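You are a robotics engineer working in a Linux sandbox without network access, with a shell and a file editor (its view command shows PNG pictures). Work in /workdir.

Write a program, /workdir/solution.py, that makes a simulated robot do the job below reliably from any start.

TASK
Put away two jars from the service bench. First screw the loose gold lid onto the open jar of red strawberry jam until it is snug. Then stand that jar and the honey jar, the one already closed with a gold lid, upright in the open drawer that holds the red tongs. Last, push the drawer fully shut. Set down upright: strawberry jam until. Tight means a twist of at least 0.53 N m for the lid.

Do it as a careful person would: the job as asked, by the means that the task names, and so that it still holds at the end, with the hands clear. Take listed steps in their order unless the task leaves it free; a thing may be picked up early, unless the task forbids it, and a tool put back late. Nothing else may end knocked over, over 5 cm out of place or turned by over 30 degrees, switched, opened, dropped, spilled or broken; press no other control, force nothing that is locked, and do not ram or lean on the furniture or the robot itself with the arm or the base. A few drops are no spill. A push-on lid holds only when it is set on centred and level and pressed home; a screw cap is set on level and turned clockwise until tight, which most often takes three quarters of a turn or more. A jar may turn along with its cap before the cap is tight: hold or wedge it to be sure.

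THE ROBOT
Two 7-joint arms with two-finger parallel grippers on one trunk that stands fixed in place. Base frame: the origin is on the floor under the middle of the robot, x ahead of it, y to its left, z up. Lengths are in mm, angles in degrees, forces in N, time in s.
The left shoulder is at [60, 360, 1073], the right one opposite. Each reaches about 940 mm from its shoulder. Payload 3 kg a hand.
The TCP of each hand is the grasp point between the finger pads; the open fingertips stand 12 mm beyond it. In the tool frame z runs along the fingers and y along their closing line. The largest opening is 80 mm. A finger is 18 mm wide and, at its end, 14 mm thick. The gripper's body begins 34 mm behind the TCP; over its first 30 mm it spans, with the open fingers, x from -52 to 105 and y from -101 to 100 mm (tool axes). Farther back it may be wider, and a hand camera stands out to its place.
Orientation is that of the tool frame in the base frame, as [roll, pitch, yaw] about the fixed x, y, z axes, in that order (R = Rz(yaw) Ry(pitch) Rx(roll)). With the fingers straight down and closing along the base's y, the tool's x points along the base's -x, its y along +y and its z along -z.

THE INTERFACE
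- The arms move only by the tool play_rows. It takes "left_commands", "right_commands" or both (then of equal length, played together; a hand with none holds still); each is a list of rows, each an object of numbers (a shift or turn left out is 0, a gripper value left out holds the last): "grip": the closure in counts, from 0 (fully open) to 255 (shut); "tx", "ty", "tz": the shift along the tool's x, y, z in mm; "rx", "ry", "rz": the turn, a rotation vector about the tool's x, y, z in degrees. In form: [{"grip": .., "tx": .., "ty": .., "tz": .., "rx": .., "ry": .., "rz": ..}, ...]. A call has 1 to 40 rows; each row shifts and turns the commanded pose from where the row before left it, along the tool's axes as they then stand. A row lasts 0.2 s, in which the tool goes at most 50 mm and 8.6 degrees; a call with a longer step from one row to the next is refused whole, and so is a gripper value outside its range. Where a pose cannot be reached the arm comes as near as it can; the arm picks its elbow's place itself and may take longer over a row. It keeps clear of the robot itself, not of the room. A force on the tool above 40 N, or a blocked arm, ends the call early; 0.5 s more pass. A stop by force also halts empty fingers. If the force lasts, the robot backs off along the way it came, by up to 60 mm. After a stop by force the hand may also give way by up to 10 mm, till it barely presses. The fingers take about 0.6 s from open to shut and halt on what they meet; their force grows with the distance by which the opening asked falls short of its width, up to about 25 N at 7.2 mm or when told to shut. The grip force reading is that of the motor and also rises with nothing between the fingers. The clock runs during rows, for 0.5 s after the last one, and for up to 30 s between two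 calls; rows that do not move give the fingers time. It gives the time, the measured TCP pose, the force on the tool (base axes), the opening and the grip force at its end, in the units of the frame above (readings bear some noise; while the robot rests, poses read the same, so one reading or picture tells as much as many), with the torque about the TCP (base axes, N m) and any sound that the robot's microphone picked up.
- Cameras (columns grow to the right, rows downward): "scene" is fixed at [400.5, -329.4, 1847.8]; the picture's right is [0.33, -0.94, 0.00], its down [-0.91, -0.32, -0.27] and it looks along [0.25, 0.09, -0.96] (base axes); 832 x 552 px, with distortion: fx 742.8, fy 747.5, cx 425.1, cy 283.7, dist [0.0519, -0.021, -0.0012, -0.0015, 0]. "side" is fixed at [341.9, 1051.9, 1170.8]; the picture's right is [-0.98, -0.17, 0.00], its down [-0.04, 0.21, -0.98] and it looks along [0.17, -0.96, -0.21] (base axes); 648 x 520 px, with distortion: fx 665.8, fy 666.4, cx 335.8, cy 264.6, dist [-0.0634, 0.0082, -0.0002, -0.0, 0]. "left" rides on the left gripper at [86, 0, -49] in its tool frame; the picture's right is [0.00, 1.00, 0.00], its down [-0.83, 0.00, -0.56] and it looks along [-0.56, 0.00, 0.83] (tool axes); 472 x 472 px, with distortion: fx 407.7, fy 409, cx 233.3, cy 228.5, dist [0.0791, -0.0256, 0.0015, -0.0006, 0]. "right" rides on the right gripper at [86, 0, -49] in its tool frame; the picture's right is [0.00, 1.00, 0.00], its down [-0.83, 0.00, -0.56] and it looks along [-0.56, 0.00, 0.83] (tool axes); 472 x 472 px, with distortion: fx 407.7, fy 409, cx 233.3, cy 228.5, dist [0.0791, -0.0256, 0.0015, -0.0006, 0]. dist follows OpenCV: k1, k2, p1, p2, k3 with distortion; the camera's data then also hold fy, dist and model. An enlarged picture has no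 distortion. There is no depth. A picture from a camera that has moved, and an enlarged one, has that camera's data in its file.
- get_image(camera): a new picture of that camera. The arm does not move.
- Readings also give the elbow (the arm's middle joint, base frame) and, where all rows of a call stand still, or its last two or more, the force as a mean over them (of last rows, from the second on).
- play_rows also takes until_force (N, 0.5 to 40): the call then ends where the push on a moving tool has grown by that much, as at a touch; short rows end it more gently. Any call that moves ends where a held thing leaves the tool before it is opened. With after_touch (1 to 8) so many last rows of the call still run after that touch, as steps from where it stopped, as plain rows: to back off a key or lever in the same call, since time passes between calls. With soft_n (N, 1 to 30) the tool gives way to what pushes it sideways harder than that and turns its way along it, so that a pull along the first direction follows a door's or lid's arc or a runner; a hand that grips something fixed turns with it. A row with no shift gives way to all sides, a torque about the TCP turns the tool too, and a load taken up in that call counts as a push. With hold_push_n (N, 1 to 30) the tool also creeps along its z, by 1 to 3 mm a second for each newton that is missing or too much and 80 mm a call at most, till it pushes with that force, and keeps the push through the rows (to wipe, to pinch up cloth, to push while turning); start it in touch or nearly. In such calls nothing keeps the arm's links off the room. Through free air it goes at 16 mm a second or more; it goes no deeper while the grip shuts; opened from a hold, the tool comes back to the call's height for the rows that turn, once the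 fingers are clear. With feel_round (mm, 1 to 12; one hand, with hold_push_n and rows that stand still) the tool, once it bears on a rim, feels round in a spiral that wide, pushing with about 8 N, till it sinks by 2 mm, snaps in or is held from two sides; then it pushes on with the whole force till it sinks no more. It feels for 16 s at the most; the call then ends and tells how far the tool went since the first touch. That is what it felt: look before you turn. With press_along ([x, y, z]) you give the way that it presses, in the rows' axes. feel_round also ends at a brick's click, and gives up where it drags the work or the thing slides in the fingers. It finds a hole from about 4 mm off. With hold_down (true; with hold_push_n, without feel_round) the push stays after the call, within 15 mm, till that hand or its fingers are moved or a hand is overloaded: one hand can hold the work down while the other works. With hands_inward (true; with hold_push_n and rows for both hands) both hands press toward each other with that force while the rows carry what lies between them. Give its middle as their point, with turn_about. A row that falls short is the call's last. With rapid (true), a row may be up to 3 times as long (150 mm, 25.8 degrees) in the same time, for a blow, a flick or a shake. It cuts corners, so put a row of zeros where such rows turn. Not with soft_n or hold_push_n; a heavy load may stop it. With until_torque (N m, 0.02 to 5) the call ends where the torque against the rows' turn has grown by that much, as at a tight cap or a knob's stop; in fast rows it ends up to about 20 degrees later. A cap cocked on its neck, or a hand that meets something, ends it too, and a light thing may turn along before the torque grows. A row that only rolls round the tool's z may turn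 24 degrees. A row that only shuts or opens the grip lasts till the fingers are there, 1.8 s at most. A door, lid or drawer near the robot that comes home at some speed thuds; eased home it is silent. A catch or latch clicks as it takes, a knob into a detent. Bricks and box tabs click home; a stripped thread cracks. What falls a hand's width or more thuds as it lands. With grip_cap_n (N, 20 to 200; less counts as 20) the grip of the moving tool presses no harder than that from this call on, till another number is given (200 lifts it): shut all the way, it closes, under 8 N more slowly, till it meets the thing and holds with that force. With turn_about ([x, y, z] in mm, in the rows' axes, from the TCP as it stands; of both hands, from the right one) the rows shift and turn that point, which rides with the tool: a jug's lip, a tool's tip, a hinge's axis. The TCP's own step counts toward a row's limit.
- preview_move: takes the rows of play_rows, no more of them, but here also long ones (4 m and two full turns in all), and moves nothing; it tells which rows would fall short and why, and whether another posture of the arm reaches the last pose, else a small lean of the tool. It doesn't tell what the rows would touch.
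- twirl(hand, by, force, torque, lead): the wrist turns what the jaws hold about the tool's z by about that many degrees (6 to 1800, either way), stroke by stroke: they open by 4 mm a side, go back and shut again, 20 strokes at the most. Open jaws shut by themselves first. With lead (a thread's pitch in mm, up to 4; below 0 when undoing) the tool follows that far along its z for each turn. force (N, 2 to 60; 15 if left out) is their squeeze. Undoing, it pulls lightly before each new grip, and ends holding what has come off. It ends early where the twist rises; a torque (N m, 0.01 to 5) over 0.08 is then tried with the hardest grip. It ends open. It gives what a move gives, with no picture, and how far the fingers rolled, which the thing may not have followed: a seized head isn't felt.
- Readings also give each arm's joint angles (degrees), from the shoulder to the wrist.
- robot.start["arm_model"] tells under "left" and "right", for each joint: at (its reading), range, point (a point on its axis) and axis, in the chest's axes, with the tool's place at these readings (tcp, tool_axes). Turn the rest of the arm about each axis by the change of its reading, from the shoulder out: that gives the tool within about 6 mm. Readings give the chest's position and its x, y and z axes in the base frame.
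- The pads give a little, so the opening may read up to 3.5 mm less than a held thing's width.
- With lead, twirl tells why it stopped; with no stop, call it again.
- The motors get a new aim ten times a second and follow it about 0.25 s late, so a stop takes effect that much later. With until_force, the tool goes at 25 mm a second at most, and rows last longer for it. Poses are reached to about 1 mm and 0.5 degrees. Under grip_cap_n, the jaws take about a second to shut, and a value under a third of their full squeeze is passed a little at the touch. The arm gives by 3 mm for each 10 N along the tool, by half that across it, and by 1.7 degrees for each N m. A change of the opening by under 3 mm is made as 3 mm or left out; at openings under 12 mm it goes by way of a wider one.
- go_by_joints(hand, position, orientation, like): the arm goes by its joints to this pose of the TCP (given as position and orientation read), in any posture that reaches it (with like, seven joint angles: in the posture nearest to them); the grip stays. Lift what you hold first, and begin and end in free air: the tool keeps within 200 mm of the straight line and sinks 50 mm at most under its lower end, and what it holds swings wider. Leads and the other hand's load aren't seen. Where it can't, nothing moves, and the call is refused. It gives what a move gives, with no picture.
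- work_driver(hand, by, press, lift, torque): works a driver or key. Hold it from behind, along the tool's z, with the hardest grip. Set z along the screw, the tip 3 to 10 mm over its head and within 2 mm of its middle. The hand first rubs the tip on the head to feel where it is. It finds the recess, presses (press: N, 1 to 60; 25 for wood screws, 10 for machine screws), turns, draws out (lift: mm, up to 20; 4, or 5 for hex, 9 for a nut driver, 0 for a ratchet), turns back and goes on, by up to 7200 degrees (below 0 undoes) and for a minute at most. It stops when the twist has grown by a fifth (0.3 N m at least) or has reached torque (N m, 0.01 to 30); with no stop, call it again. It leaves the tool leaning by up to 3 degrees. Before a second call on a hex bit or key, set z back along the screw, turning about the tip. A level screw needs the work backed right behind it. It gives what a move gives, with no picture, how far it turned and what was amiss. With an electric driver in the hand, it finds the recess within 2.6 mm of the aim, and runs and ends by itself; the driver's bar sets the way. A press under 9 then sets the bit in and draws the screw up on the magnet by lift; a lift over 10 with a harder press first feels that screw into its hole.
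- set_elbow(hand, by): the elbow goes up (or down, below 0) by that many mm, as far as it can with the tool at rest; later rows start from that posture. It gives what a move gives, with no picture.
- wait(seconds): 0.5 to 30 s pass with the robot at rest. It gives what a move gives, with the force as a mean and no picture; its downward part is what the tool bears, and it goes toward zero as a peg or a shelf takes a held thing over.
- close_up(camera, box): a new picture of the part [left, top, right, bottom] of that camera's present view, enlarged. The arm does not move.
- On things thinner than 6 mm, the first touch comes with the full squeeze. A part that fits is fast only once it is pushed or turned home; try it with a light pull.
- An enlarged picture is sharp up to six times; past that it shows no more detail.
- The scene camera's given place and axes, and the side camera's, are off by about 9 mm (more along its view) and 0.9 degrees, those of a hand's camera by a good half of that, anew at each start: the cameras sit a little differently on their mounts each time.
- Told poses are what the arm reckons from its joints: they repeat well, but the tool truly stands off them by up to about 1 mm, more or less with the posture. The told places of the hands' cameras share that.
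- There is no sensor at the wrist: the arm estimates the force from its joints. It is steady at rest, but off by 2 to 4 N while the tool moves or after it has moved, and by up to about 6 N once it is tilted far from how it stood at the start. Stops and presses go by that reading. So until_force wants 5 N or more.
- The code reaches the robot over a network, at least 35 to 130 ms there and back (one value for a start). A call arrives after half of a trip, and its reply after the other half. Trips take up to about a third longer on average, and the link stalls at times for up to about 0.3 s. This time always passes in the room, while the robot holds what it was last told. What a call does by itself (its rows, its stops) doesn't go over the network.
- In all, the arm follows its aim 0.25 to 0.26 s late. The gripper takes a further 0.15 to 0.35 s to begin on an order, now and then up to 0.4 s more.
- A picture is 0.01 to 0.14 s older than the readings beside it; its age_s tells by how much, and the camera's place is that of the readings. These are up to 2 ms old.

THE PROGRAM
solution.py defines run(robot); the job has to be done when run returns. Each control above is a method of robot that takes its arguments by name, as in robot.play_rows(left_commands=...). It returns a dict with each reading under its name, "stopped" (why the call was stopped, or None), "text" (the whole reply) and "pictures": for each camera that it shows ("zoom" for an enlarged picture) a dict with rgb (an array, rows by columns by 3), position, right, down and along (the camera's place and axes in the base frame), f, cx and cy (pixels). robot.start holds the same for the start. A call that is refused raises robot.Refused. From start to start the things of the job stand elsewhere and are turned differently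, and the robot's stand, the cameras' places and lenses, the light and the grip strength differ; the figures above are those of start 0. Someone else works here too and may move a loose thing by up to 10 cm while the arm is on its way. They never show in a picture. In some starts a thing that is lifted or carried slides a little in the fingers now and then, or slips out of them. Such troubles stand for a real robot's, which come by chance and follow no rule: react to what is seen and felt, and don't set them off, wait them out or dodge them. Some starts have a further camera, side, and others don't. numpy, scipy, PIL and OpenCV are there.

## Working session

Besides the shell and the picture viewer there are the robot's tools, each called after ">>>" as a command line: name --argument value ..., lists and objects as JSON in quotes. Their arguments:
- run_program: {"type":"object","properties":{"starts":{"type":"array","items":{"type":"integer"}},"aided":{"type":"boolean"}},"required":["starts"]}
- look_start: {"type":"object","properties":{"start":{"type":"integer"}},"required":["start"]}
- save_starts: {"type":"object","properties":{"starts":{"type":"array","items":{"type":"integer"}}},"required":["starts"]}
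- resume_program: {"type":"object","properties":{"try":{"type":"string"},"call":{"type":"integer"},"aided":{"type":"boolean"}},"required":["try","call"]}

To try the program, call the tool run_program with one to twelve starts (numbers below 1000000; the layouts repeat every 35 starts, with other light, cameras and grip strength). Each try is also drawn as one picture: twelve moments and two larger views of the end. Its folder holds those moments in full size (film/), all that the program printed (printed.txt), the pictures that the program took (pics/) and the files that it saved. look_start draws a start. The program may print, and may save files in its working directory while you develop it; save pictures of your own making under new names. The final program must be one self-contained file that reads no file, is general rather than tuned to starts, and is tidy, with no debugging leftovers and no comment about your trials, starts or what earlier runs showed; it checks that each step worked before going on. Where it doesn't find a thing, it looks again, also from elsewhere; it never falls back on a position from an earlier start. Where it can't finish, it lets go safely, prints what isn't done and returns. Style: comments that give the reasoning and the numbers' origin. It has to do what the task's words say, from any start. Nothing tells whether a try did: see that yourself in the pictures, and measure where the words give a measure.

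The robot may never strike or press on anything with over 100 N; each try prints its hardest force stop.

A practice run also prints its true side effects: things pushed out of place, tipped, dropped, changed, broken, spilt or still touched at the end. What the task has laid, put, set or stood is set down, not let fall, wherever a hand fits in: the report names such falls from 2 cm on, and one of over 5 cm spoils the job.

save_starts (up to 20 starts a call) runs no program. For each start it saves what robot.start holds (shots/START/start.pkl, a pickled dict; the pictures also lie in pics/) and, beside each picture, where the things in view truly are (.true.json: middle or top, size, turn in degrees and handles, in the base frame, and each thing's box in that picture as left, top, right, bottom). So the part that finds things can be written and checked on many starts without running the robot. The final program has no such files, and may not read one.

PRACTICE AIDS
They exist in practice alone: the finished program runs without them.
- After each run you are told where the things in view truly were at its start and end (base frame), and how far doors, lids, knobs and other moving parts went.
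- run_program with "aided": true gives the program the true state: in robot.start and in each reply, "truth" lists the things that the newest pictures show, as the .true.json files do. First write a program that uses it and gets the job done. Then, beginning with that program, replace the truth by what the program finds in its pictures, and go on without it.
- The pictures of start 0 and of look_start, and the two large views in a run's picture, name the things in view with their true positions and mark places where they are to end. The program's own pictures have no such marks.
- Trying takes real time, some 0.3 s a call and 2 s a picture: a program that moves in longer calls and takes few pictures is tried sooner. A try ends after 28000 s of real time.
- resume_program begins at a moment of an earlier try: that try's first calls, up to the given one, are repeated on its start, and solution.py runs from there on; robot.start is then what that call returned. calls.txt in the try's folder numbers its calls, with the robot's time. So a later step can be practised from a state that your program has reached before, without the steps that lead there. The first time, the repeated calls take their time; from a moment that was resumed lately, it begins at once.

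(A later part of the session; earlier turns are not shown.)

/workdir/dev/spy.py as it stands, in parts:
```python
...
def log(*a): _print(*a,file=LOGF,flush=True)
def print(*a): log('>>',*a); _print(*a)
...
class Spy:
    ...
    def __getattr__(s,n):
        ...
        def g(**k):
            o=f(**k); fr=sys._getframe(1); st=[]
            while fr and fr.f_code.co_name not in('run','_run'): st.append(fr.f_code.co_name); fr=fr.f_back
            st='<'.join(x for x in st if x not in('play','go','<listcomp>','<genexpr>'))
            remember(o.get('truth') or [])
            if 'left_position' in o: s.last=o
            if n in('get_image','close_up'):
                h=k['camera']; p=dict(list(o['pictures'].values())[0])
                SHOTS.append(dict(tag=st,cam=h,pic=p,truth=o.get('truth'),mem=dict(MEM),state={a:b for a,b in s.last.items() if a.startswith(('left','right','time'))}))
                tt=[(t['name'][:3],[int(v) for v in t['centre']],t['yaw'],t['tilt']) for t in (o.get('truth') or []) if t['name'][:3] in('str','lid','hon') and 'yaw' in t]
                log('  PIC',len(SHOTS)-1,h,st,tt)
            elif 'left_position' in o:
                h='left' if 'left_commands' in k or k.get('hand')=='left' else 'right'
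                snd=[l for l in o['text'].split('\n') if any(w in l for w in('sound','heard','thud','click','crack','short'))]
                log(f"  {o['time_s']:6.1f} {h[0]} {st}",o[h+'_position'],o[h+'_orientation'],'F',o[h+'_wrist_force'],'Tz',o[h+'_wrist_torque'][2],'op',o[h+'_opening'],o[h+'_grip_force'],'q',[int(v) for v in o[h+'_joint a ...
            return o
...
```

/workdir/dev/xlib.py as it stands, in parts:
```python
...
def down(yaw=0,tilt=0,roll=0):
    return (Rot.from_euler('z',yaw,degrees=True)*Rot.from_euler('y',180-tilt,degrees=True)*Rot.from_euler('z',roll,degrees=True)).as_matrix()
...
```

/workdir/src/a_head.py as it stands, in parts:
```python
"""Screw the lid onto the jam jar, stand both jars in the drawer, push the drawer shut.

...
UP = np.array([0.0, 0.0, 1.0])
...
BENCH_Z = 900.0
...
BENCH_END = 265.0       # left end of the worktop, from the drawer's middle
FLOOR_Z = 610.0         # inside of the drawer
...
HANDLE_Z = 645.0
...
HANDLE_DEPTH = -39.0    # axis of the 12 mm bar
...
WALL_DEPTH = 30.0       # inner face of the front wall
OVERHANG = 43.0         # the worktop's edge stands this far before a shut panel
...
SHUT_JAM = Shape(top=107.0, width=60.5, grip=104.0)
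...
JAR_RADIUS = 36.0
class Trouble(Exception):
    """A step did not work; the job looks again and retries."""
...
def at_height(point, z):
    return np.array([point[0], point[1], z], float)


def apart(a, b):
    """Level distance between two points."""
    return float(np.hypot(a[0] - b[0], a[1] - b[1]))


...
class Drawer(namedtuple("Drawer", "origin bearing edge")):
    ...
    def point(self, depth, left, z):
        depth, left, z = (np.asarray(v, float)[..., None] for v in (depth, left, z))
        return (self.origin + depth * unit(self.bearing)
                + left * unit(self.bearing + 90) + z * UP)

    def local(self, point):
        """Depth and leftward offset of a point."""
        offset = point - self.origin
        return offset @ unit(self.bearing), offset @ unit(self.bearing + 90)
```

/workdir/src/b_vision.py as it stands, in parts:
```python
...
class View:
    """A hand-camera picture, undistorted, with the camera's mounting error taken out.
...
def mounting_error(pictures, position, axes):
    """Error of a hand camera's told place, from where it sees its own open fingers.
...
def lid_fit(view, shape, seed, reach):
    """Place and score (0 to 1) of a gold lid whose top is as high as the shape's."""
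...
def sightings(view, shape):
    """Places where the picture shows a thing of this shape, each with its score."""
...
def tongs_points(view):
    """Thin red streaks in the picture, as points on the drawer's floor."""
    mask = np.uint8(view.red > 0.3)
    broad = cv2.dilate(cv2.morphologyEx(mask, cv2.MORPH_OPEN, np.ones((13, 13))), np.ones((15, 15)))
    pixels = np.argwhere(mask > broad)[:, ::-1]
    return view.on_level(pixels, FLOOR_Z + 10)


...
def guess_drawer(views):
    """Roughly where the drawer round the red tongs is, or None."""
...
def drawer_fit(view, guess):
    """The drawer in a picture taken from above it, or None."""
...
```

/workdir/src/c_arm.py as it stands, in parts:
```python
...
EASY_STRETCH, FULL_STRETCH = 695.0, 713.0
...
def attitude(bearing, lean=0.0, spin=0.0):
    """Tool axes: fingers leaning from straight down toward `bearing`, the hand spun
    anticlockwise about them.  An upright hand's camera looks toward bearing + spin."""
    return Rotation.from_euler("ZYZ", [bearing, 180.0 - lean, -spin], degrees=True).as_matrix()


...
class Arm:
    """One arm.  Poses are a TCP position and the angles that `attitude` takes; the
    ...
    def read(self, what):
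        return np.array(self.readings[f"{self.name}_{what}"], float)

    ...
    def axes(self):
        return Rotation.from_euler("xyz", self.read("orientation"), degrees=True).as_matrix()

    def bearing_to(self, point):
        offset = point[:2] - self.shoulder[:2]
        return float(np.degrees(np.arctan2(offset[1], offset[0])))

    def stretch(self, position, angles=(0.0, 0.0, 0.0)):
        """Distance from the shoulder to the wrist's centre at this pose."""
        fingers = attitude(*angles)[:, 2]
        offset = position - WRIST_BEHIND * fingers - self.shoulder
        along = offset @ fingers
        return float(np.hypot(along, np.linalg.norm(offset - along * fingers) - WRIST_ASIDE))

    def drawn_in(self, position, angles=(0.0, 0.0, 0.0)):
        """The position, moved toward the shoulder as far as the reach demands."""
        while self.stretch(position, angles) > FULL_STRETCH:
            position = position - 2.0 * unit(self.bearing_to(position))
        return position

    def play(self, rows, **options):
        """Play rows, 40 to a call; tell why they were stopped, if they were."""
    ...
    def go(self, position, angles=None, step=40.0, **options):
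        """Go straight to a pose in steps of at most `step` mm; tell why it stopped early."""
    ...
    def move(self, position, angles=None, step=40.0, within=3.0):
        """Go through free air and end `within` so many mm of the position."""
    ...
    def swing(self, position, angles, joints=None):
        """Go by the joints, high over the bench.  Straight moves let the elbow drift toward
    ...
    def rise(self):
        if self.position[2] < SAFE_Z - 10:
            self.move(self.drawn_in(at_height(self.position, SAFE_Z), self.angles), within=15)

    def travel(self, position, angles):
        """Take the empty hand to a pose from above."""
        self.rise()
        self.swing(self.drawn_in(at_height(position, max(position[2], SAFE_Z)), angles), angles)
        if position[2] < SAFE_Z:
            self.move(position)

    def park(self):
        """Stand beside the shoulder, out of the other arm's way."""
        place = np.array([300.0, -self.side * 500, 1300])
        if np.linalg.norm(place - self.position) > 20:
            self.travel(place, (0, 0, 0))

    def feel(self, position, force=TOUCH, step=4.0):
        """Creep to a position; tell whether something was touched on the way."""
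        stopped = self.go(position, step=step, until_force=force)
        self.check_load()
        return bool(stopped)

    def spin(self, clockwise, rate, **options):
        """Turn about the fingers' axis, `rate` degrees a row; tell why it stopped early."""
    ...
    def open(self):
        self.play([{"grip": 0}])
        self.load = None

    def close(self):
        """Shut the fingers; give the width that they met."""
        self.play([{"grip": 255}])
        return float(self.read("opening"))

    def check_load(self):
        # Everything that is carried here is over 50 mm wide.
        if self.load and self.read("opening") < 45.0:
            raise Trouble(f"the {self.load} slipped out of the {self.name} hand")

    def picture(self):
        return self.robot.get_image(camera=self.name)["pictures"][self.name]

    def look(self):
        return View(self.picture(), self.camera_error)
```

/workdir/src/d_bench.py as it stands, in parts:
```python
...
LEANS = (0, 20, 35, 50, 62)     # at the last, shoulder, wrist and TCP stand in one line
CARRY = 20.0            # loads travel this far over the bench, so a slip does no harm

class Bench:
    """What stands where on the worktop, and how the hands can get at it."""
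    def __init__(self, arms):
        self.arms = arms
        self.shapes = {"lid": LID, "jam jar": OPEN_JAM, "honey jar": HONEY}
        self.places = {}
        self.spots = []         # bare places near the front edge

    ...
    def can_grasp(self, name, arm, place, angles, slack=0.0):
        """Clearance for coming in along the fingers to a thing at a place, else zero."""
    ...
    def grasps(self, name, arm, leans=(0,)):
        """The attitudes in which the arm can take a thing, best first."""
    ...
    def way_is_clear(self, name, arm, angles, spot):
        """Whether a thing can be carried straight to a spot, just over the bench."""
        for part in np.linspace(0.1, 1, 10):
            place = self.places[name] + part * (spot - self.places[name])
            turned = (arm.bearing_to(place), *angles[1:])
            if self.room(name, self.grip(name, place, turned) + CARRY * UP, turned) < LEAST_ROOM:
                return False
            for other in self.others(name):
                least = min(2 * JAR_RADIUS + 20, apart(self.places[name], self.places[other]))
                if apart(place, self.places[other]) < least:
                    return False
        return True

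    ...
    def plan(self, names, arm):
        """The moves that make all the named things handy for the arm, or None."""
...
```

```bash
cd /workdir && python3 - <<'EOF'
s=open('/workdir/src/d_bench.py').read()
s=s.replace("CARRY = 20.0 ","CARRY = 25.0 ")
s=s.replace('''                if apart(place, self.places[other]) < least:''','''                if other != "lid" and apart(place, self.places[other]) < least:''')
open('/workdir/src/d_bench.py','w').write(s)
EOF
cat > src/e_job.py <<'EOF'
# -------------------------------------------------------------------------- the job

SEATED = 111.0          # TCP over the bench when the lid rests on the start of the thread
MEETING = np.array([540.0, 0.0, 1200.0])    # midway between the arms, clear of the bench
TIGHT = 0.53
TWIST_AIM = 0.85        # N m: TIGHT plus twice the error of the wrists' torque estimates


class Job:
    def __init__(self, robot):
        readings = dict(robot.start)
        self.arms = [Arm(robot, readings, name) for name in ("right", "left")]
        self.bench = Bench(self.arms)
        self.drawer = None
        self.tongs = None
        self.stowed = {}        # jar -> its place on the drawer's floor
        self.steps = [("screw the lid tight", self.close_jam),
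                      ("stand the jam jar in the drawer", lambda: self.stow("jam jar")),
                      ("stand the honey jar in the drawer", lambda: self.stow("honey jar")),
                      ("push the drawer shut", self.shut_drawer)]

    def run(self):
        for attempt in range(8):
            try:
                self.clear_hands()
                self.survey(attempt)
                while self.steps:
                    self.steps[0][1]()
                    self.steps.pop(0)
                break
            except Trouble as trouble:
                print(f"Looking again: {trouble}.")
        try:
            self.clear_hands()
        except Trouble as trouble:
            print(f"Could not draw back: {trouble}.")
        if self.steps:
            print("Not done: " + "; ".join(words for words, _ in self.steps) + ".")

    def clear_hands(self):
        """Put down whatever is held and stand both arms aside."""
        for arm in self.arms:
            if arm.load and arm.read("opening") > 45:
                self.put_down(arm, self.bench.places[arm.load])
            elif arm.read("opening") < 75:
                arm.open()
        # The arm that reaches furthest across leaves first.
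        for arm in sorted(self.arms, key=lambda arm: arm.side * arm.position[1], reverse=True):
            arm.park()

    def alone(self, arm):
        for other in self.arms:
            if other is not arm:
                other.park()

    # ---- looking

    def survey(self, attempt):
        """Find the drawer and the things, from a different stand at each attempt."""
        ahead, aside = ((420, 300), (520, 180), (480, 420))[attempt % 3]
        views = []
        for arm in self.arms:
            pictures = []
            for heading in (-35, 0, 35):
                arm.travel(np.array([ahead, -arm.side * aside, 1340.0]), (arm.side * heading, 0, 0))
                pictures.append(arm.picture())
            if arm.camera_error is None:
                arm.camera_error = mounting_error(pictures, arm.position, arm.axes)[0]
            views += [View(picture, arm.camera_error) for picture in pictures]
            arm.park()
        if self.drawer is None:
            self.measure_drawer(guess_drawer(views))
        self.find_things(views)

    def look_in_drawer(self, arm, drawer):
        # Leaning back by 22 degrees turns the camera's slanted view almost straight down.
        self.alone(arm)
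        arm.travel(drawer.point(90, 0, 1130), (drawer.bearing, -22, 0))
        return arm.look()

    def measure_drawer(self, guess):
        if guess is None:
            raise Trouble("the red tongs were not seen")
        arm = min(self.arms, key=lambda arm: apart(arm.shoulder, guess.origin))
        view = self.look_in_drawer(arm, guess)
        drawer = drawer_fit(view, guess)
        if drawer is None:
            raise Trouble("no open drawer was seen round the tongs")
        self.drawer, self.tongs = drawer, tongs_points(view)

    def find_things(self, views):
        drawer, bench = self.drawer, self.bench

        def voted(shape):
            """Places on the worktop, the one on which most views agree first."""
            seen = []
            for view in views:
                for place, score in sightings(view, shape):
                    depth, left = drawer.local(place)
                    if 0 < depth - drawer.edge < 500 and left < BENCH_END:
                        seen.append((place, score))
            ranked = []
            while seen:
                groups = [[s for s in seen if apart(s[0], place) < 30] for place, _ in seen]
                group = max(groups, key=lambda group: sum(score for _, score in group))
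                ranked.append(np.average([p for p, _ in group], 0, [s for _, s in group]))
                seen = [s for s in seen if apart(s[0], ranked[-1]) > 60]
            return ranked

        bench.places = {}
        for name, shape in bench.shapes.items():
            if name in self.stowed:
                continue
            places = voted(shape)
            if not places:
                raise Trouble(f"the {name} was not seen")
            bench.places[name] = places[0]
        bench.spots = [drawer.point(drawer.edge + depth, left, BENCH_Z)
                       for depth in range(48, 190, 20) for left in range(-800, int(BENCH_END) - 55, 20)]

    def sight(self, arm, name):
        """Look for a thing near its known place, and note where it stands now."""
        known = self.bench.places[name]
        found = [place for place, score in sightings(arm.look(), self.bench.shapes[name])
                 if score > 0.5 and apart(place, known) < 130]
        if not found:
            raise Trouble(f"the {name} is no longer where it was")
        self.bench.places[name] = min(found, key=lambda place: apart(place, known))
        return self.bench.places[name]

    def viewpoint(self, arm, name, angles):
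        """A pose from which the hand sees a thing closely, with the fingers above all else."""
        grip = self.bench.grip(name, self.bench.places[name], angles)
        position = grip - 70 * attitude(*angles)[:, 2]
        return arm.drawn_in(at_height(position, 1060 if angles[1] or name == "lid" else 1080), angles)

    def pinpoint(self, arm, name, angles):
        """Sight a thing from opposite sides, so that the camera's errors cancel.  The hand
        is above it, facing the opposite way to `angles`, and ends at `angles`."""
        first = self.sight(arm, name)
        arm.move(self.viewpoint(arm, name, angles), angles)
        second = self.sight(arm, name)
        if apart(first, second) > 8:
            raise Trouble(f"the {name} has been moved")
        self.bench.places[name] = (first + second) / 2

    # ---- handling

    def take(self, arm, name, angles):
        """Come in along the fingers, from the viewpoint, and grip a thing."""
        shape, place = self.bench.shapes[name], self.bench.places[name]
        if not self.bench.can_grasp(name, arm, place, angles, slack=15):
            raise Trouble(f"the {name} stands awkwardly")
        grip = arm.drawn_in(self.bench.grip(name, place, angles), angles)
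        if angles[1]:
            arm.move(grip - 60 * attitude(*angles)[:, 2], step=15)
        if arm.feel(grip):
            raise Trouble(f"the {arm.name} hand met something on its way to the {name}")
        width = arm.close()
        if abs(width - shape.width) > 5:
            raise Trouble(f"the {name} was missed")
        arm.load = name

    def fetch(self, arm, name, angles):
        """Go to a thing, look at it closely and grip it."""
        self.alone(arm)
        before = self.bench.places[name]
        arm.travel(self.viewpoint(arm, name, angles), angles)
        if apart(self.sight(arm, name), before) > 20:
            arm.move(self.viewpoint(arm, name, angles))
            self.sight(arm, name)
        self.take(arm, name, angles)

    def carry(self, arm, position, angles=None, step=25.0):
        arm.move(position, angles, step)
        arm.check_load()

    def lower(self, arm, position):
        """Lower the load till it stands, expected with the TCP at this position; let go."""
        self.carry(arm, position + 14 * UP, step=20)
        if not arm.feel(position - 8 * UP, step=1.2):
            raise Trouble(f"nothing was felt under the {arm.load}")
        arm.open()
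        arm.move(arm.position - 60 * arm.axes[:, 2], step=15, within=8)

    def put_down(self, arm, spot):
        name, angles = arm.load, (arm.bearing_to(spot), *arm.angles[1:])
        grip = self.bench.grip(name, spot, angles)
        height = max(arm.position[2], grip[2] + CARRY)
        self.carry(arm, arm.drawn_in(at_height(arm.position, height), arm.angles), step=10)
        self.carry(arm, arm.drawn_in(at_height(grip, height), angles), angles)
        self.lower(arm, grip)
        self.bench.places[name] = spot

    def make_handy(self, names, arms):
        """Rearrange the bench till one of the arms can work on these things; give that arm."""
        for _ in range(6):
            plans = [(shifts, arm) for arm in arms
                     if (shifts := self.bench.plan(names, arm)) is not None]
            if not plans:
                break
            shifts, arm = min(plans, key=lambda plan: (len(plan[0]), sum(
                apart(plan[1].shoulder, self.bench.places[name]) for name in names)))
            if not shifts:
                return arm
            name, mover, angles, spot = shifts[0]
            self.fetch(mover, name, angles)
            self.put_down(mover, spot)
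        raise Trouble(f"there is no way to get at the {' and '.join(names)}")

    # ---- the lid

    def close_jam(self):
        bench = self.bench
        arm = self.make_handy(["jam jar", "lid"], [a for a in self.arms if self.berth(a) is not None])
        self.set_lid_on(arm)
        self.run_lid_down(arm)
        self.tighten(arm)

    def set_lid_on(self, arm):
        bench = self.bench
        angles = bench.grasps("lid", arm)[0]
        opposite = (*angles[:2], angles[2] + arm.side * (180 if arm.side * angles[2] < 45 else -180))
        self.alone(arm)
        arm.travel(self.viewpoint(arm, "lid", opposite), opposite)
        self.pinpoint(arm, "lid", angles)
        self.take(arm, "lid", angles)
        self.carry(arm, arm.drawn_in(at_height(arm.position, 1060)), step=15)
        # The clockwise strokes start 75 degrees before the middle of joint 7's range.
        bearing = arm.bearing_to(bench.places["jam jar"])
        angles = (bearing, 0, arm.side * 45 + 90)
        self.carry(arm, self.viewpoint(arm, "jam jar", angles), (bearing, 0, angles[2] - 180))
        self.pinpoint(arm, "jam jar", angles)
        seat = bench.places["jam jar"] + SEATED * UP
        arm.move(seat + 16 * UP, step=12, within=0.7)
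        arm.check_load()
        if not arm.feel(seat - 8 * UP, step=1.0):
            raise Trouble("the lid did not meet the jar")
        if arm.position[2] > seat[2] + 3:
            arm.play([{}] * 4, hold_push_n=8, feel_round=5)
        if arm.position[2] > seat[2] + 3:
            raise Trouble("the lid did not go onto the neck")
        del bench.places["lid"], bench.shapes["lid"]
        bench.shapes["jam jar"] = SHUT_JAM
        arm.load = None

    def run_lid_down(self, arm):
        """Turn the lid till it drags the jar along; pressing down makes the jar lag."""
        centre = self.bench.places["jam jar"]
        for stroke in range(3):
            arm.spin(150, 10, hold_push_n=12)
            arm.open()
            arm.move(centre + (SHUT_JAM.grip + 3) * UP, arm.angles + [0, 0, 150 if stroke < 2 else 90])
            if abs(arm.close() - SHUT_JAM.width) > 5:
                raise Trouble("the lid was lost from the jar")
        arm.load = "jam jar"

    def tighten(self, arm):
        """Lift the jar by its lid into the other hand, and twist."""
        holder = next(other for other in self.arms if other is not arm)
        self.carry(arm, arm.position + 12 * UP, step=4)
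        # The holder comes in level from its own side, its camera underneath.
        level = (holder.side * 90, 90, 0)
        hold = MEETING - 70 * UP - [0, holder.side * 6, 0]
        wait = hold - [0, holder.side * 140, 0]
        holder.swing(wait + [0, -holder.side * 100, 70], level, [0, 0, 0, 126, 100, 78, -132])
        self.carry(arm, arm.drawn_in(at_height(arm.position, MEETING[2])))
        self.carry(arm, MEETING, (arm.bearing_to(MEETING), 0, arm.side * 45 + 45))
        holder.move(wait)
        holder.move(hold, step=12)
        if abs(holder.close() - 2 * JAR_RADIUS) > 6:
            raise Trouble("the jar did not come along with its lid")

        def torque():
            return (arm.read("wrist_torque")[2] - holder.read("wrist_torque")[2]) / 2

        slack, most = torque(), 0.0
        for _ in range(35):
            arm.spin(3, 1.5)
            twist = torque() - slack
            print("twist", round(twist, 2))
            if twist > TWIST_AIM or (most > TIGHT and twist < most + 0.02):
                break
            most = max(most, twist)
        holder.open()
        holder.move(wait, step=20)
        holder.move(wait + [0, -holder.side * 100, 70])
        holder.park()
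        if max(most, twist) < TIGHT + 0.1:
            raise Trouble("the lid did not come tight")

    # ---- the drawer

    def berth(self, arm):
        """The roomiest place on the drawer's floor that the arm reaches, or None."""
        drawer, rated = self.drawer, []
        for depth in range(70, int(drawer.edge) - 100, 4):
            for left in range(-140, 141, 10):
                place = drawer.point(depth, left, FLOOR_Z)
                room = min(depth - WALL_DEPTH, np.linalg.norm(self.tongs[:, :2] - place[:2], axis=1).min())
                # The open fingers need 62 mm beside the jar, and the other jar's lid 31.
                if (room > JAR_RADIUS + 8 and arm.stretch(place + 100 * UP) < EASY_STRETCH
                        and all(apart(place, other) > 115 for other in self.stowed.values())):
                    rated.append((min(room, JAR_RADIUS + 18) - apart(place, arm.shoulder) / 100, tuple(place)))
        return np.array(max(rated)[1]) if rated else None

    def stow(self, name):
        bench, drawer = self.bench, self.drawer
        arm = next((arm for arm in self.arms if arm.load == name), None)
        if arm is None:
            arm = self.make_handy([name], [a for a in self.arms if self.berth(a) is not None])
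            self.fetch(arm, name, bench.grasps(name, arm)[0])
            self.carry(arm, arm.position + CARRY * UP, step=8)
        shape, place = bench.shapes[name], self.berth(arm)
        grip = place + shape.grip * UP
        # The camera faces the robot: on the other side it would hit the worktop.
        bearing = arm.bearing_to(place)
        angles = (bearing, 0, drawer.bearing - bearing)
        self.carry(arm, at_height(place, arm.position[2]), angles)
        self.lower(arm, grip)
        self.stowed[name] = place
        del bench.places[name]
        arm.move(arm.position + 30 * UP)
        found, score = lid_fit(arm.look(), shape._replace(top=FLOOR_Z + shape.top - BENCH_Z), place, 20)
        print("stowed", apart(found, place), score)
        arm.rise()

    def shut_drawer(self):
        drawer = self.drawer
        arm = min(self.arms, key=lambda arm: apart(arm.shoulder, drawer.origin))
        self.alone(arm)
        left = np.clip(drawer.local(arm.shoulder)[1], -40, 40)
        touch = HANDLE_DEPTH - 17
        home = touch + drawer.edge + OVERHANG
        first, last = (drawer.bearing, 0, 0), (drawer.bearing, 28, 0)
        arm.travel(drawer.point(touch - 20, left, 800), first)
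        arm.close()
        arm.move(drawer.point(touch - 20, left, HANDLE_Z), (drawer.bearing, 12, 0), step=20)
        arm.go(drawer.point(touch + 100, left, HANDLE_Z), last, step=6, until_force=33)
        arm.go(drawer.point(home - 15, left, HANDLE_Z), last, step=6, until_force=33)
        arm.go(drawer.point(home + 20, left, HANDLE_Z), last, step=1, until_force=22)
        short = home - drawer.local(arm.position)[0]
        print("short", short)
        arm.move(drawer.point(home - 120, left, HANDLE_Z + 10), step=15)
        arm.open()
        if short > 12:
            raise Trouble("the drawer did not go home")


def run(robot):
    Job(robot).run()
EOF
cat > dev/build.sh <<'EOF'
#!/bin/sh
cd /workdir
cat src/a_head.py src/b_vision.py src/c_arm.py src/d_bench.py src/e_job.py > solution.py
[ "$1" = final ] || cat dev/spy.py >> solution.py
python3 -m py_compile solution.py && rm -rf __pycache__
EOF
chmod +x dev/build.sh; dev/build.sh; tail -c 200 src/a_head.py | cat -A | tail -4
```

```text
        offset = point - self.origin$
        return offset @ unit(self.bearing), offset @ unit(self.bearing + 90)$
$
$
```

>>> run_program --starts '[1]' --aided true

```text
start 1: the program ran to its end; ended at 231 s after 105 calls; force stops 0; side effects: none; picture: runs/007_start1/film.png
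truly, at the start (base frame, mm): strawberry jam jar middle [690.0, -199.0, 951.0], turned -80.0 degrees; honey jar middle [712.0, 185.0, 948.0], turned -131.0 degrees; second left service bench drawer middle [679.0, 77.0, 626.0], slid to 240.0 (shut 0.0, open 655.0); lid middle [712.0, 185.0, 992.0], turned -131.0 degrees; lid middle [615.0, -60.0, 907.0], turned -90.0 degrees; toast rack middle [850.0, 170.0, 960.0], turned -90.0 degrees
truly, at the end (base frame, mm): strawberry jam jar middle [722.0, 12.0, 661.0], turned 8.0 degrees; honey jar middle [721.0, 212.0, 658.0], turned -115.0 degrees; second left service bench drawer middle [919.0, 77.0, 626.0], slid to -0.0 (shut 0.0, open 655.0)
truly, parts that move: second left service bench drawer slides from 0 (shut) to 655 (open) mm: 240 at the start, -0 to 240 on the way, -0 at the end; top left service bench drawer slides from 0 (shut) to 655 (open) mm: 0 at the start, 0 to 0 on the way, 0 at the end; sandwich press switch turns from -7 (shut) to 7 (open) degrees: -7 at the start, -7 to -7 on the way, -7 at the end; sandwich press lid turns from 0 (shut) to 100 (open) degrees: -0 at the start, -0 to -0 on the way, -0 at the end; toaster browning dial turns from 0 (shut) to 250 (open) degrees: 100 at the start, 100 to 100 on the way, 100 at the end; toaster cancel button slides from 0 (shut) to 2 (open) mm: -0 at the start, -0 to -0 on the way, -0 at the end; toaster lever slides from 0 (shut) to 76 (open) mm: -0 at the start, -0 to -0 on the way, -0 at the end; third left service bench drawer slides from 0 (shut) to 655 (open) mm: 0 at the start, 0 to 0 on the way, 0 at the end
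solution.py:905: UserWarning: Gimbal lock detected. Setting third angle to zero since it is not possible to uniquely determine all angles.
  self.tighten(arm)
twist 0.34
twist 0.5
twist 0.4
twist 0.45
twist 0.61
twist 0.72
twist 0.61
stowed 1.0307764064044151 0.6830321550369263
stowed 0.25 0.7282189130783081
short -4.2015248844909365
```

```bash
cd /workdir && wc -l src/*.py && cat > dev/lg.sh <<'EOF'
#!/bin/sh
# compact log: lg.sh run pattern
grep -E "$2" /workdir/runs/$1/log.txt | sed -E 's/<close_jam|<<lambda>|<stow//g; s/, /,/g' | cut -c1-${3:-190}
EOF
chmod +x dev/lg.sh; dev/lg.sh 007_start1 'set_lid|run_lid|tighten|>>|shut_dr|lower'
```

```text
   84 src/a_head.py
  248 src/b_vision.py
  212 src/c_arm.py
  143 src/d_bench.py
  351 src/e_job.py
 1038 total
    26.8 l move<rise<travel<park<alone<set_lid_on [474.3,96.3,1200.6] [-180.0,-21.9,179.7] F [1.9,-0.8,-1.5] Tz -0.05 op 80.0 0.1 q [22,0,5,97,10,102,28] 
    29.2 l swing<travel<park<alone<set_lid_on [299.9,500.4,1300.6] [-179.9,-0.1,-179.8] F [0.9,-1.7,-2.2] Tz -0.07 op 80.0 0.1 q [-31,-46,0,124,0,101,-30] 
    32.0 r swing<travel<set_lid_on [608.4,-62.9,1200.1] [180.0,0.0,-31.7] F [2.1,1.3,0.6] Tz 0.08 op 80.0 0.0 q [21,11,7,84,-1,84,-118] 
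    33.8 r move<travel<set_lid_on [608.9,-64.9,1059.6] [180.0,0.0,-31.7] F [-0.4,0.7,-0.4] Tz -0.01 op 80.0 0.1 q [20,13,8,102,-2,64,-118] 
  PIC 7 right picture<look<sight<pinpoint<set_lid_on [('str',[690,-199,951],-80.0,0),('hon',[712,185,948],-131.0,0),('lid',[615,-60,907],-90.0,0),('lid',[712,185,992],-131.0,0)]
    39.4 r move<pinpoint<set_lid_on [617.0,-61.0,1059.7] [-179.9,-0.3,148.4] F [-0.2,0.4,-0.2] Tz -0.08 op 80.0 0.0 q [37,15,-9,100,3,65,57] 
  PIC 8 right picture<look<sight<pinpoint<set_lid_on [('str',[690,-199,951],-80.0,0),('hon',[712,185,948],-131.0,0),('lid',[615,-60,907],-90.0,0),('lid',[712,185,992],-131.0,0)]
    47.8 r feel<take<set_lid_on [614.8,-59.7,915.3] [179.8,0.1,148.5] F [2.4,1.0,0.5] Tz 0.03 op 80.0 0.1 q [36,24,-8,108,4,46,56] 
    49.5 r close<take<set_lid_on [614.7,-59.1,915.3] [-180.0,0.3,148.5] F [0.9,1.3,0.0] Tz 0.01 op 60.2 39.1 q [36,24,-8,108,4,46,57] 
    52.5 r move<carry<set_lid_on [614.5,-59.5,1060.0] [-180.0,0.3,148.5] F [0.3,1.5,1.8] Tz -0.06 op 60.2 39.2 q [36,14,-8,100,2,64,58] 
    54.8 r move<carry<set_lid_on [682.7,-201.1,1079.2] [-180.0,0.0,149.3] F [-0.6,2.1,-0.1] Tz 0.15 op 60.2 38.7 q [25,16,-13,95,4,68,42] 
  PIC 9 right picture<look<sight<pinpoint<set_lid_on [('str',[690,-199,951],-80.0,0),('hon',[712,185,948],-131.0,0),('lid',[683,-201,1071],-89.0,0),('lid',[712,185,992],-131.0,0)]
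    60.5 r move<pinpoint<set_lid_on [689.1,-198.2,1079.3] [180.0,-0.1,-31.1] F [0.4,1.3,-0.1] Tz -0.06 op 60.2 38.5 q [11,17,4,94,-1,68,-133] 
  PIC 10 right picture<look<sight<pinpoint<set_lid_on [('str',[690,-199,951],-80.0,0),('hon',[712,185,948],-131.0,0),('lid',[689,-198,1071],90.0,0),('lid',[712,185,992],-131.0,0)]
    62.5 r move<set_lid_on [689.0,-198.8,1026.0] [179.7,0.3,-30.6] F [0.7,-0.2,1.0] Tz 0.11 op 60.2 39.1 q [10,20,4,98,-1,62,-134] 
    63.3 r move<set_lid_on [689.4,-198.5,1027.4] [-179.6,0.2,-30.7] F [1.7,-0.6,-0.7] Tz 0.09 op 60.2 39.2 q [10,19,4,98,-1,61,-134] 
    67.0 r feel<set_lid_on [689.8,-198.3,1018.3] [180.0,-0.1,-30.7] F [0.9,1.4,0.2] Tz 0.13 op 60.2 38.7 q [10,20,4,99,-1,60,-133] STOP stopped in row 16 (right hand): the force on the tool 
    70.0 r set_lid_on [689.7,-199.2,1010.7] [-179.7,0.0,-31.2] F [-0.1,0.5,1.5] Tz 0.1 op 60.2 38.7 q [10,20,4,99,-1,59,-133] STOP stopped in row 4 (right hand): it sank and bears again,or i
    73.5 r spin<run_lid_down [691.1,-199.2,1008.9] [-179.9,0.4,178.8] F [-0.5,-0.3,12.3] Tz 0.1 op 59.8 38.1 q [26,21,-13,99,5,59,12] 
    74.9 r open<run_lid_down [691.0,-199.2,1008.7] [-179.9,0.4,178.8] F [0.2,0.4,0.0] Tz 0.07 op 80.0 0.0 q [26,21,-13,99,5,59,12] 
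    79.6 r move<run_lid_down [688.6,-198.5,999.9] [-179.9,0.7,-30.9] F [1.4,1.4,-0.3] Tz -0.05 op 80.0 0.1 q [6,21,8,100,-3,59,-132] 
    80.4 r move<run_lid_down [689.6,-198.7,1007.6] [179.9,0.0,-30.5] F [1.0,1.3,-0.7] Tz -0.06 op 80.0 0.0 q [6,21,8,99,-3,59,-132] 
    82.0 r close<run_lid_down [688.7,-199.1,1007.5] [-179.9,-0.3,-30.5] F [1.8,3.3,0.2] Tz 0.01 op 59.5 38.9 q [6,20,8,100,-3,59,-132] 
    85.6 r spin<run_lid_down [689.7,-198.3,1005.8] [180.0,0.6,179.8] F [0.0,1.9,10.1] Tz 0.0 op 59.5 38.4 q [22,21,-9,100,3,58,12] 
    87.0 r open<run_lid_down [689.6,-198.4,1005.8] [-179.9,0.6,179.8] F [2.1,0.2,-0.7] Tz -0.05 op 80.0 0.1 q [22,20,-9,100,3,58,12] 
    91.7 r move<run_lid_down [688.6,-198.7,1001.8] [179.4,0.3,-30.7] F [0.0,2.2,-0.8] Tz -0.05 op 80.0 0.0 q [3,21,11,99,-5,59,-131] 
    92.5 r move<run_lid_down [689.6,-199.1,1006.5] [-179.9,0.2,-30.8] F [0.6,1.4,-0.7] Tz -0.02 op 80.0 0.0 q [3,21,12,99,-4,59,-131] 
    94.2 r close<run_lid_down [689.7,-199.1,1007.0] [-179.7,-0.2,-30.7] F [1.5,1.7,-0.8] Tz -0.07 op 59.5 38.5 q [3,21,12,100,-5,59,-131] 
    97.7 r spin<run_lid_down [691.9,-200.0,1006.6] [-179.9,0.7,179.2] F [2.8,-0.2,11.3] Tz 0.09 op 59.5 39.1 q [20,21,-6,100,2,58,13] 
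    99.1 r open<run_lid_down [691.9,-200.1,1006.5] [-179.9,0.7,179.2] F [0.8,0.6,-0.2] Tz 0.04 op 79.4 0.1 q [20,21,-6,100,2,58,13] 
   102.5 r move<run_lid_down [687.7,-197.7,998.6] [179.5,0.3,-90.8] F [1.1,1.0,0.5] Tz 0.05 op 79.4 0.0 q [8,21,6,100,-2,58,-73] 
   103.2 r move<run_lid_down [689.3,-198.6,1007.1] [-180.0,0.0,-90.5] F [0.8,2.3,0.7] Tz -0.07 op 79.4 0.2 q [8,20,6,99,-2,59,-73] 
   105.1 r close<run_lid_down [690.1,-198.9,1007.2] [179.9,0.1,-90.7] F [1.3,1.3,-0.6] Tz -0.02 op 60.2 39.0 q [8,21,6,99,-2,59,-73] 
   106.6 r move<carry<tighten [689.5,-198.2,1018.9] [179.8,0.1,-90.7] F [1.5,0.7,-5.0] Tz -0.13 op 60.2 37.8 q [8,20,6,98,-2,61,-73] 
   109.6 l swing<tighten [540.7,246.2,1199.8] [-9.1,90.0,-99.0] F [-5.9,3.4,-2.7] Tz 0.67 op 80.0 0.1 q [-6,-5,-6,129,82,100,-124] 
   112.2 r move<carry<tighten [689.2,-198.9,1200.6] [179.8,0.1,-90.7] F [0.1,-0.2,-3.8] Tz -0.05 op 60.2 38.7 q [8,17,7,76,-2,86,-73] 
   115.3 r move<carry<tighten [540.2,0.1,1198.3] [-179.8,-0.3,-53.2] F [1.8,0.6,-4.6] Tz 0.06 op 60.2 38.6 q [19,7,19,91,-2,81,-88] 
   117.0 l move<tighten [540.6,145.8,1130.2] [153.7,90.0,63.8] F [-3.5,3.6,-2.2] Tz 0.69 op 80.0 0.1 q [0,0,0,133,90,89,-132] 
   120.4 l move<tighten [539.1,5.9,1130.1] [-58.3,90.0,-148.3] F [-4.0,3.7,-3.4] Tz 0.49 op 80.0 0.1 q [9,3,10,128,103,75,-133] 
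   122.1 l close<tighten [539.7,6.3,1129.6] [-100.4,89.9,169.6] F [-0.8,3.4,-3.6] Tz 0.47 op 71.0 38.9 q [9,3,9,128,102,75,-133] 
   123.0 r spin<tighten [539.4,0.3,1198.4] [179.7,-0.3,-55.2] F [-3.6,0.4,-3.7] Tz 0.29 op 60.2 37.4 q [19,7,18,90,-2,82,-86] 
>> twist 0.34
   124.1 r spin<tighten [539.7,0.6,1198.8] [179.8,-0.4,-58.0] F [-2.9,-0.8,-4.7] Tz 0.54 op 60.2 38.8 q [19,7,18,90,-2,82,-83] 
>> twist 0.5
   125.0 r spin<tighten [539.4,-0.3,1198.4] [-179.8,-0.5,-61.2] F [-1.1,0.4,-4.1] Tz 0.4 op 60.2 38.0 q [19,7,18,91,-2,81,-80] 
>> twist 0.4
   126.0 r spin<tighten [539.9,-0.3,1198.6] [-179.8,-0.6,-64.2] F [0.9,-1.5,-2.9] Tz 0.42 op 59.8 37.2 q [19,7,18,91,-3,82,-77] 
>> twist 0.45
   127.0 r spin<tighten [539.6,-0.1,1198.7] [-179.9,-0.5,-67.1] F [-1.1,-1.7,-3.7] Tz 0.58 op 59.5 35.8 q [20,7,18,91,-2,82,-74] 
>> twist 0.61
   127.9 r spin<tighten [539.6,-0.2,1198.7] [179.9,-0.5,-70.1] F [-0.7,-2.4,-4.5] Tz 0.71 op 59.5 35.6 q [20,7,18,90,-2,82,-71] 
>> twist 0.72
   128.8 r spin<tighten [539.5,0.1,1198.3] [-179.9,-0.4,-72.6] F [0.4,-0.6,-1.3] Tz 0.59 op 59.5 35.0 q [20,7,18,91,-2,82,-68] 
>> twist 0.61
   130.0 l open<tighten [538.8,5.8,1130.5] [-62.9,89.8,-153.2] F [-3.5,2.3,-3.1] Tz 0.51 op 80.0 0.1 q [9,3,9,128,102,75,-133] 
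   132.6 l move<tighten [539.4,146.0,1130.2] [64.9,89.9,-25.1] F [-3.7,-0.4,-3.6] Tz 0.6 op 80.0 0.2 q [0,-1,0,133,90,89,-133] 
   134.3 l move<tighten [539.9,246.2,1199.7] [76.6,90.0,-13.2] F [-2.7,1.3,-3.2] Tz 0.35 op 80.0 0.0 q [-6,-5,-6,129,82,100,-124] 
   137.2 l swing<travel<park<tighten [299.1,500.0,1300.3] [179.8,0.0,-179.9] F [1.4,-0.6,-1.9] Tz 0.1 op 80.0 0.0 q [-31,-46,0,125,0,101,-30] 
   146.8 r move<carry<lower [476.6,11.5,728.0] [-180.0,0.1,179.4] F [0.6,1.6,-4.3] Tz 0.02 op 59.5 35.0 q [31,39,8,121,-16,20,53] 
   149.9 r feel<lower [475.4,11.3,717.9] [-180.0,0.0,179.4] F [0.9,0.5,-3.4] Tz 0.08 op 59.2 34.9 q [31,40,8,120,-16,19,53] STOP stopped in row 13 (right hand): the force on the tool changed
   151.1 r open<lower [475.5,11.3,718.0] [-180.0,0.0,179.4] F [1.6,0.6,0.1] Tz 0.1 op 80.0 0.0 q [31,40,8,120,-16,19,53] 
   152.8 r move<lower [475.7,11.0,778.4] [-180.0,0.0,179.4] F [0.2,0.9,-0.4] Tz 0.12 op 80.0 0.0 q [29,32,11,123,-13,25,52] 
>> stowed 1.0307764064044151 0.6830321550369263
   179.6 l move<carry<lower [477.0,212.3,719.7] [179.8,0.0,179.5] F [-0.1,0.0,-5.5] Tz 0.12 op 58.6 38.4 q [19,31,0,143,0,5,19] 
   183.8 l feel<lower [477.1,210.6,706.3] [179.8,0.0,180.0] F [0.2,-1.2,-5.4] Tz 0.14 op 58.6 38.8 q [20,33,0,142,0,4,20] STOP stopped in row 18 (left hand): the force on the tool changed by
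   184.9 l open<lower [477.2,210.6,706.1] [179.8,0.0,180.0] F [-0.1,-0.9,-0.4] Tz 0.12 op 79.7 0.0 q [20,33,0,141,0,4,20] 
   186.7 l move<lower [476.9,211.4,766.0] [-179.9,0.2,179.6] F [-0.7,0.1,-2.5] Tz -0.08 op 79.7 0.0 q [19,22,0,146,0,11,19] 
>> stowed 0.25 0.7282189130783081
   192.1 l swing<travel<shut_drawer [313.3,111.9,1199.6] [-179.9,0.0,179.6] F [1.6,-1.0,-1.1] Tz 0.16 op 79.7 0.1 q [42,-37,1,134,0,82,43] 
   195.1 l move<travel<shut_drawer [314.4,112.3,800.3] [-180.0,0.1,179.6] F [-1.4,-0.3,0.0] Tz 0.17 op 79.7 0.0 q [40,8,2,163,-3,8,46] 
   196.6 l close<shut_drawer [314.6,112.8,800.0] [-180.0,0.1,179.6] F [-1.5,-0.5,-0.2] Tz 0.15 op 0.0 30.1 q [40,8,2,163,-3,8,46] 
   199.2 l move<shut_drawer [313.9,111.7,645.0] [-179.9,11.9,179.7] F [-1.5,-0.1,0.4] Tz 0.25 op 0.0 30.2 q [65,48,-13,152,0,-26,57] 
   204.9 l shut_drawer [433.1,111.5,644.0] [179.8,27.8,179.5] F [-6.0,-1.2,-4.6] Tz 0.19 op 0.0 30.6 q [69,59,-23,140,7,-32,52] 
   210.6 l shut_drawer [555.5,110.8,644.6] [-179.8,28.1,179.7] F [-6.4,0.4,-4.7] Tz 0.08 op 0.0 30.5 q [54,60,-23,124,-1,-22,47] 
   217.2 l shut_drawer [574.1,110.6,643.3] [179.8,27.5,179.5] F [-4.9,-0.4,-1.2] Tz 0.18 op 0.0 30.4 q [52,60,-22,120,-2,-20,46] STOP stopped in row 30 (left hand): the force on the tool cha
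>> short -4.2015248844909365
   219.9 l move<shut_drawer [450.6,111.2,656.1] [-179.5,28.6,179.7] F [-0.9,-0.9,-1.2] Tz -0.01 op 0.0 30.2 q [66,57,-22,139,8,-32,48] 
   221.3 l open<shut_drawer [450.5,111.2,656.0] [-179.5,28.6,179.7] F [-0.9,-0.9,-1.2] Tz 0.0 op 80.0 0.0 q [66,57,-22,139,8,-32,48] 
```

View /workdir/runs/007_start1/film.png

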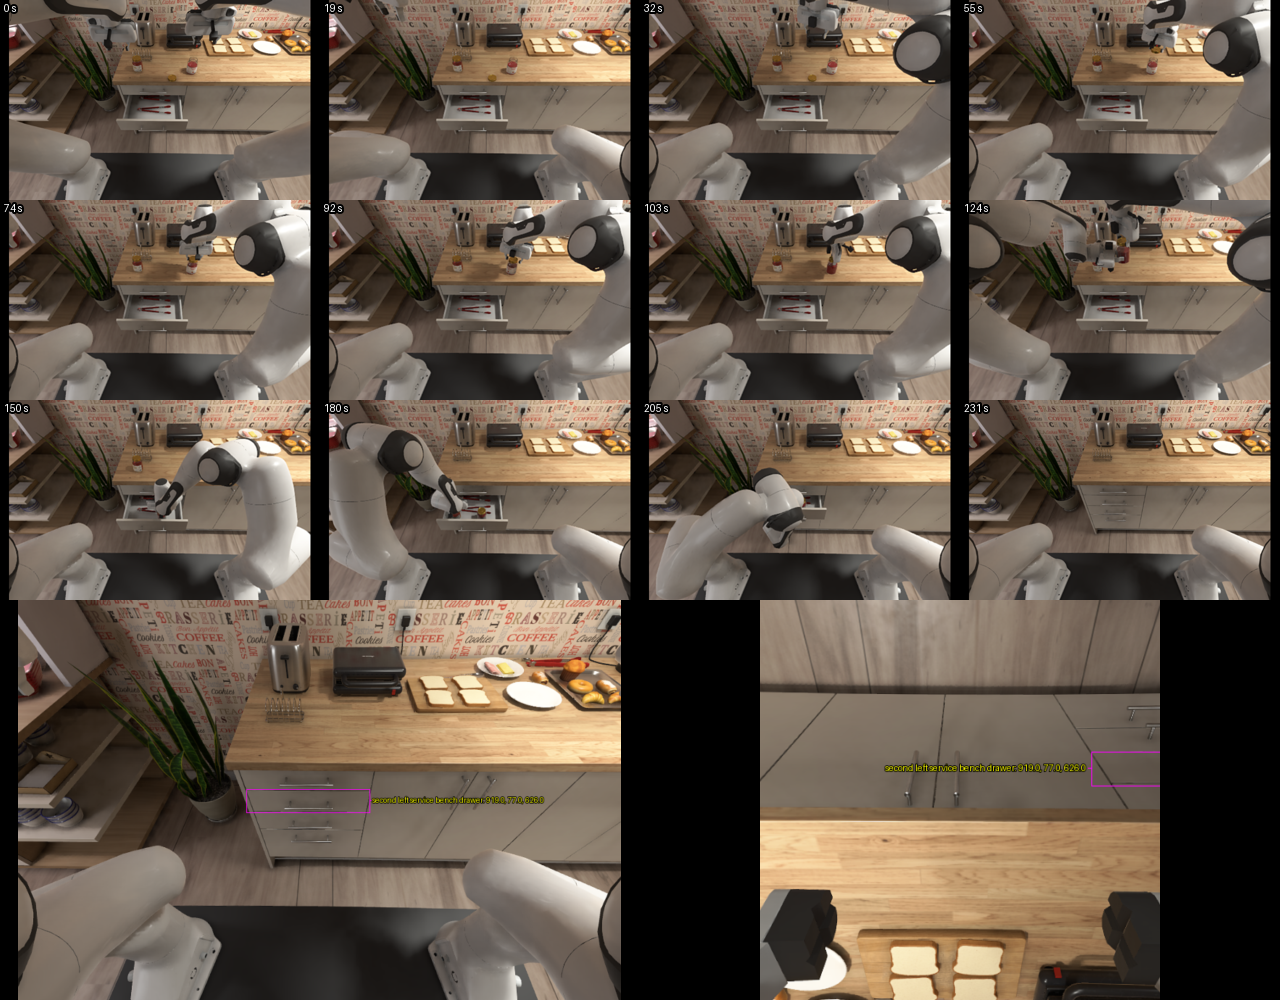

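```bash
cd /workdir && grep -n . runs/007_start1/calls.txt | sed -n '44,64p' | cut -c1-150
cat > dev/exp_t.py <<'EOF'
def run(robot):
    rd=dict(robot.start); s=robot.start
    def show(t,o):
        print(t,'R',o['right_orientation'][2],o['right_position'],o['right_wrist_force'],o['right_wrist_torque'],o['right_opening'],o['right_grip_force'],'| L',o['left_wrist_force'],o['left_wrist_torque'],o['left_opening'],end=' ')
        T=robot.get_image(camera='right')['truth']; T={t['name'][:3]:t for t in T if 'yaw' in t and t['centre'][2]>1050}
        print({k:(v['centre'],v['yaw'],v['tilt']) for k,v in T.items()})
    show('0',robot.wait(seconds=0.5))
    for i in range(14):
        o=robot.play_rows(right_commands=[{'rz':1.5}]*2)
        show(str(3*i+3),o)
    for i in range(3):
        o=robot.play_rows(right_commands=[{'rz':-1.}]); show('back',o)
    show('open',robot.play_rows(right_commands=[{'grip':0}]))
EOF
cp dev/exp_t.py solution.py
```

```text
44:44 85.6 s play_rows
45:45 87.0 s play_rows
46:46 91.7 s play_rows
47:47 92.5 s play_rows
48:48 94.2 s play_rows
49:49 97.7 s play_rows
50:50 99.1 s play_rows
51:51 102.5 s play_rows
52:52 103.2 s play_rows
53:53 105.1 s play_rows
54:54 106.6 s play_rows
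55:55 109.6 s go_by_joints
56:56 112.2 s play_rows
57:57 115.3 s play_rows
58:58 117.0 s play_rows
59:59 120.4 s play_rows
60:60 122.1 s play_rows
61:61 123.0 s play_rows
62:62 124.1 s play_rows
63:63 125.0 s play_rows
64:64 126.0 s play_rows
```

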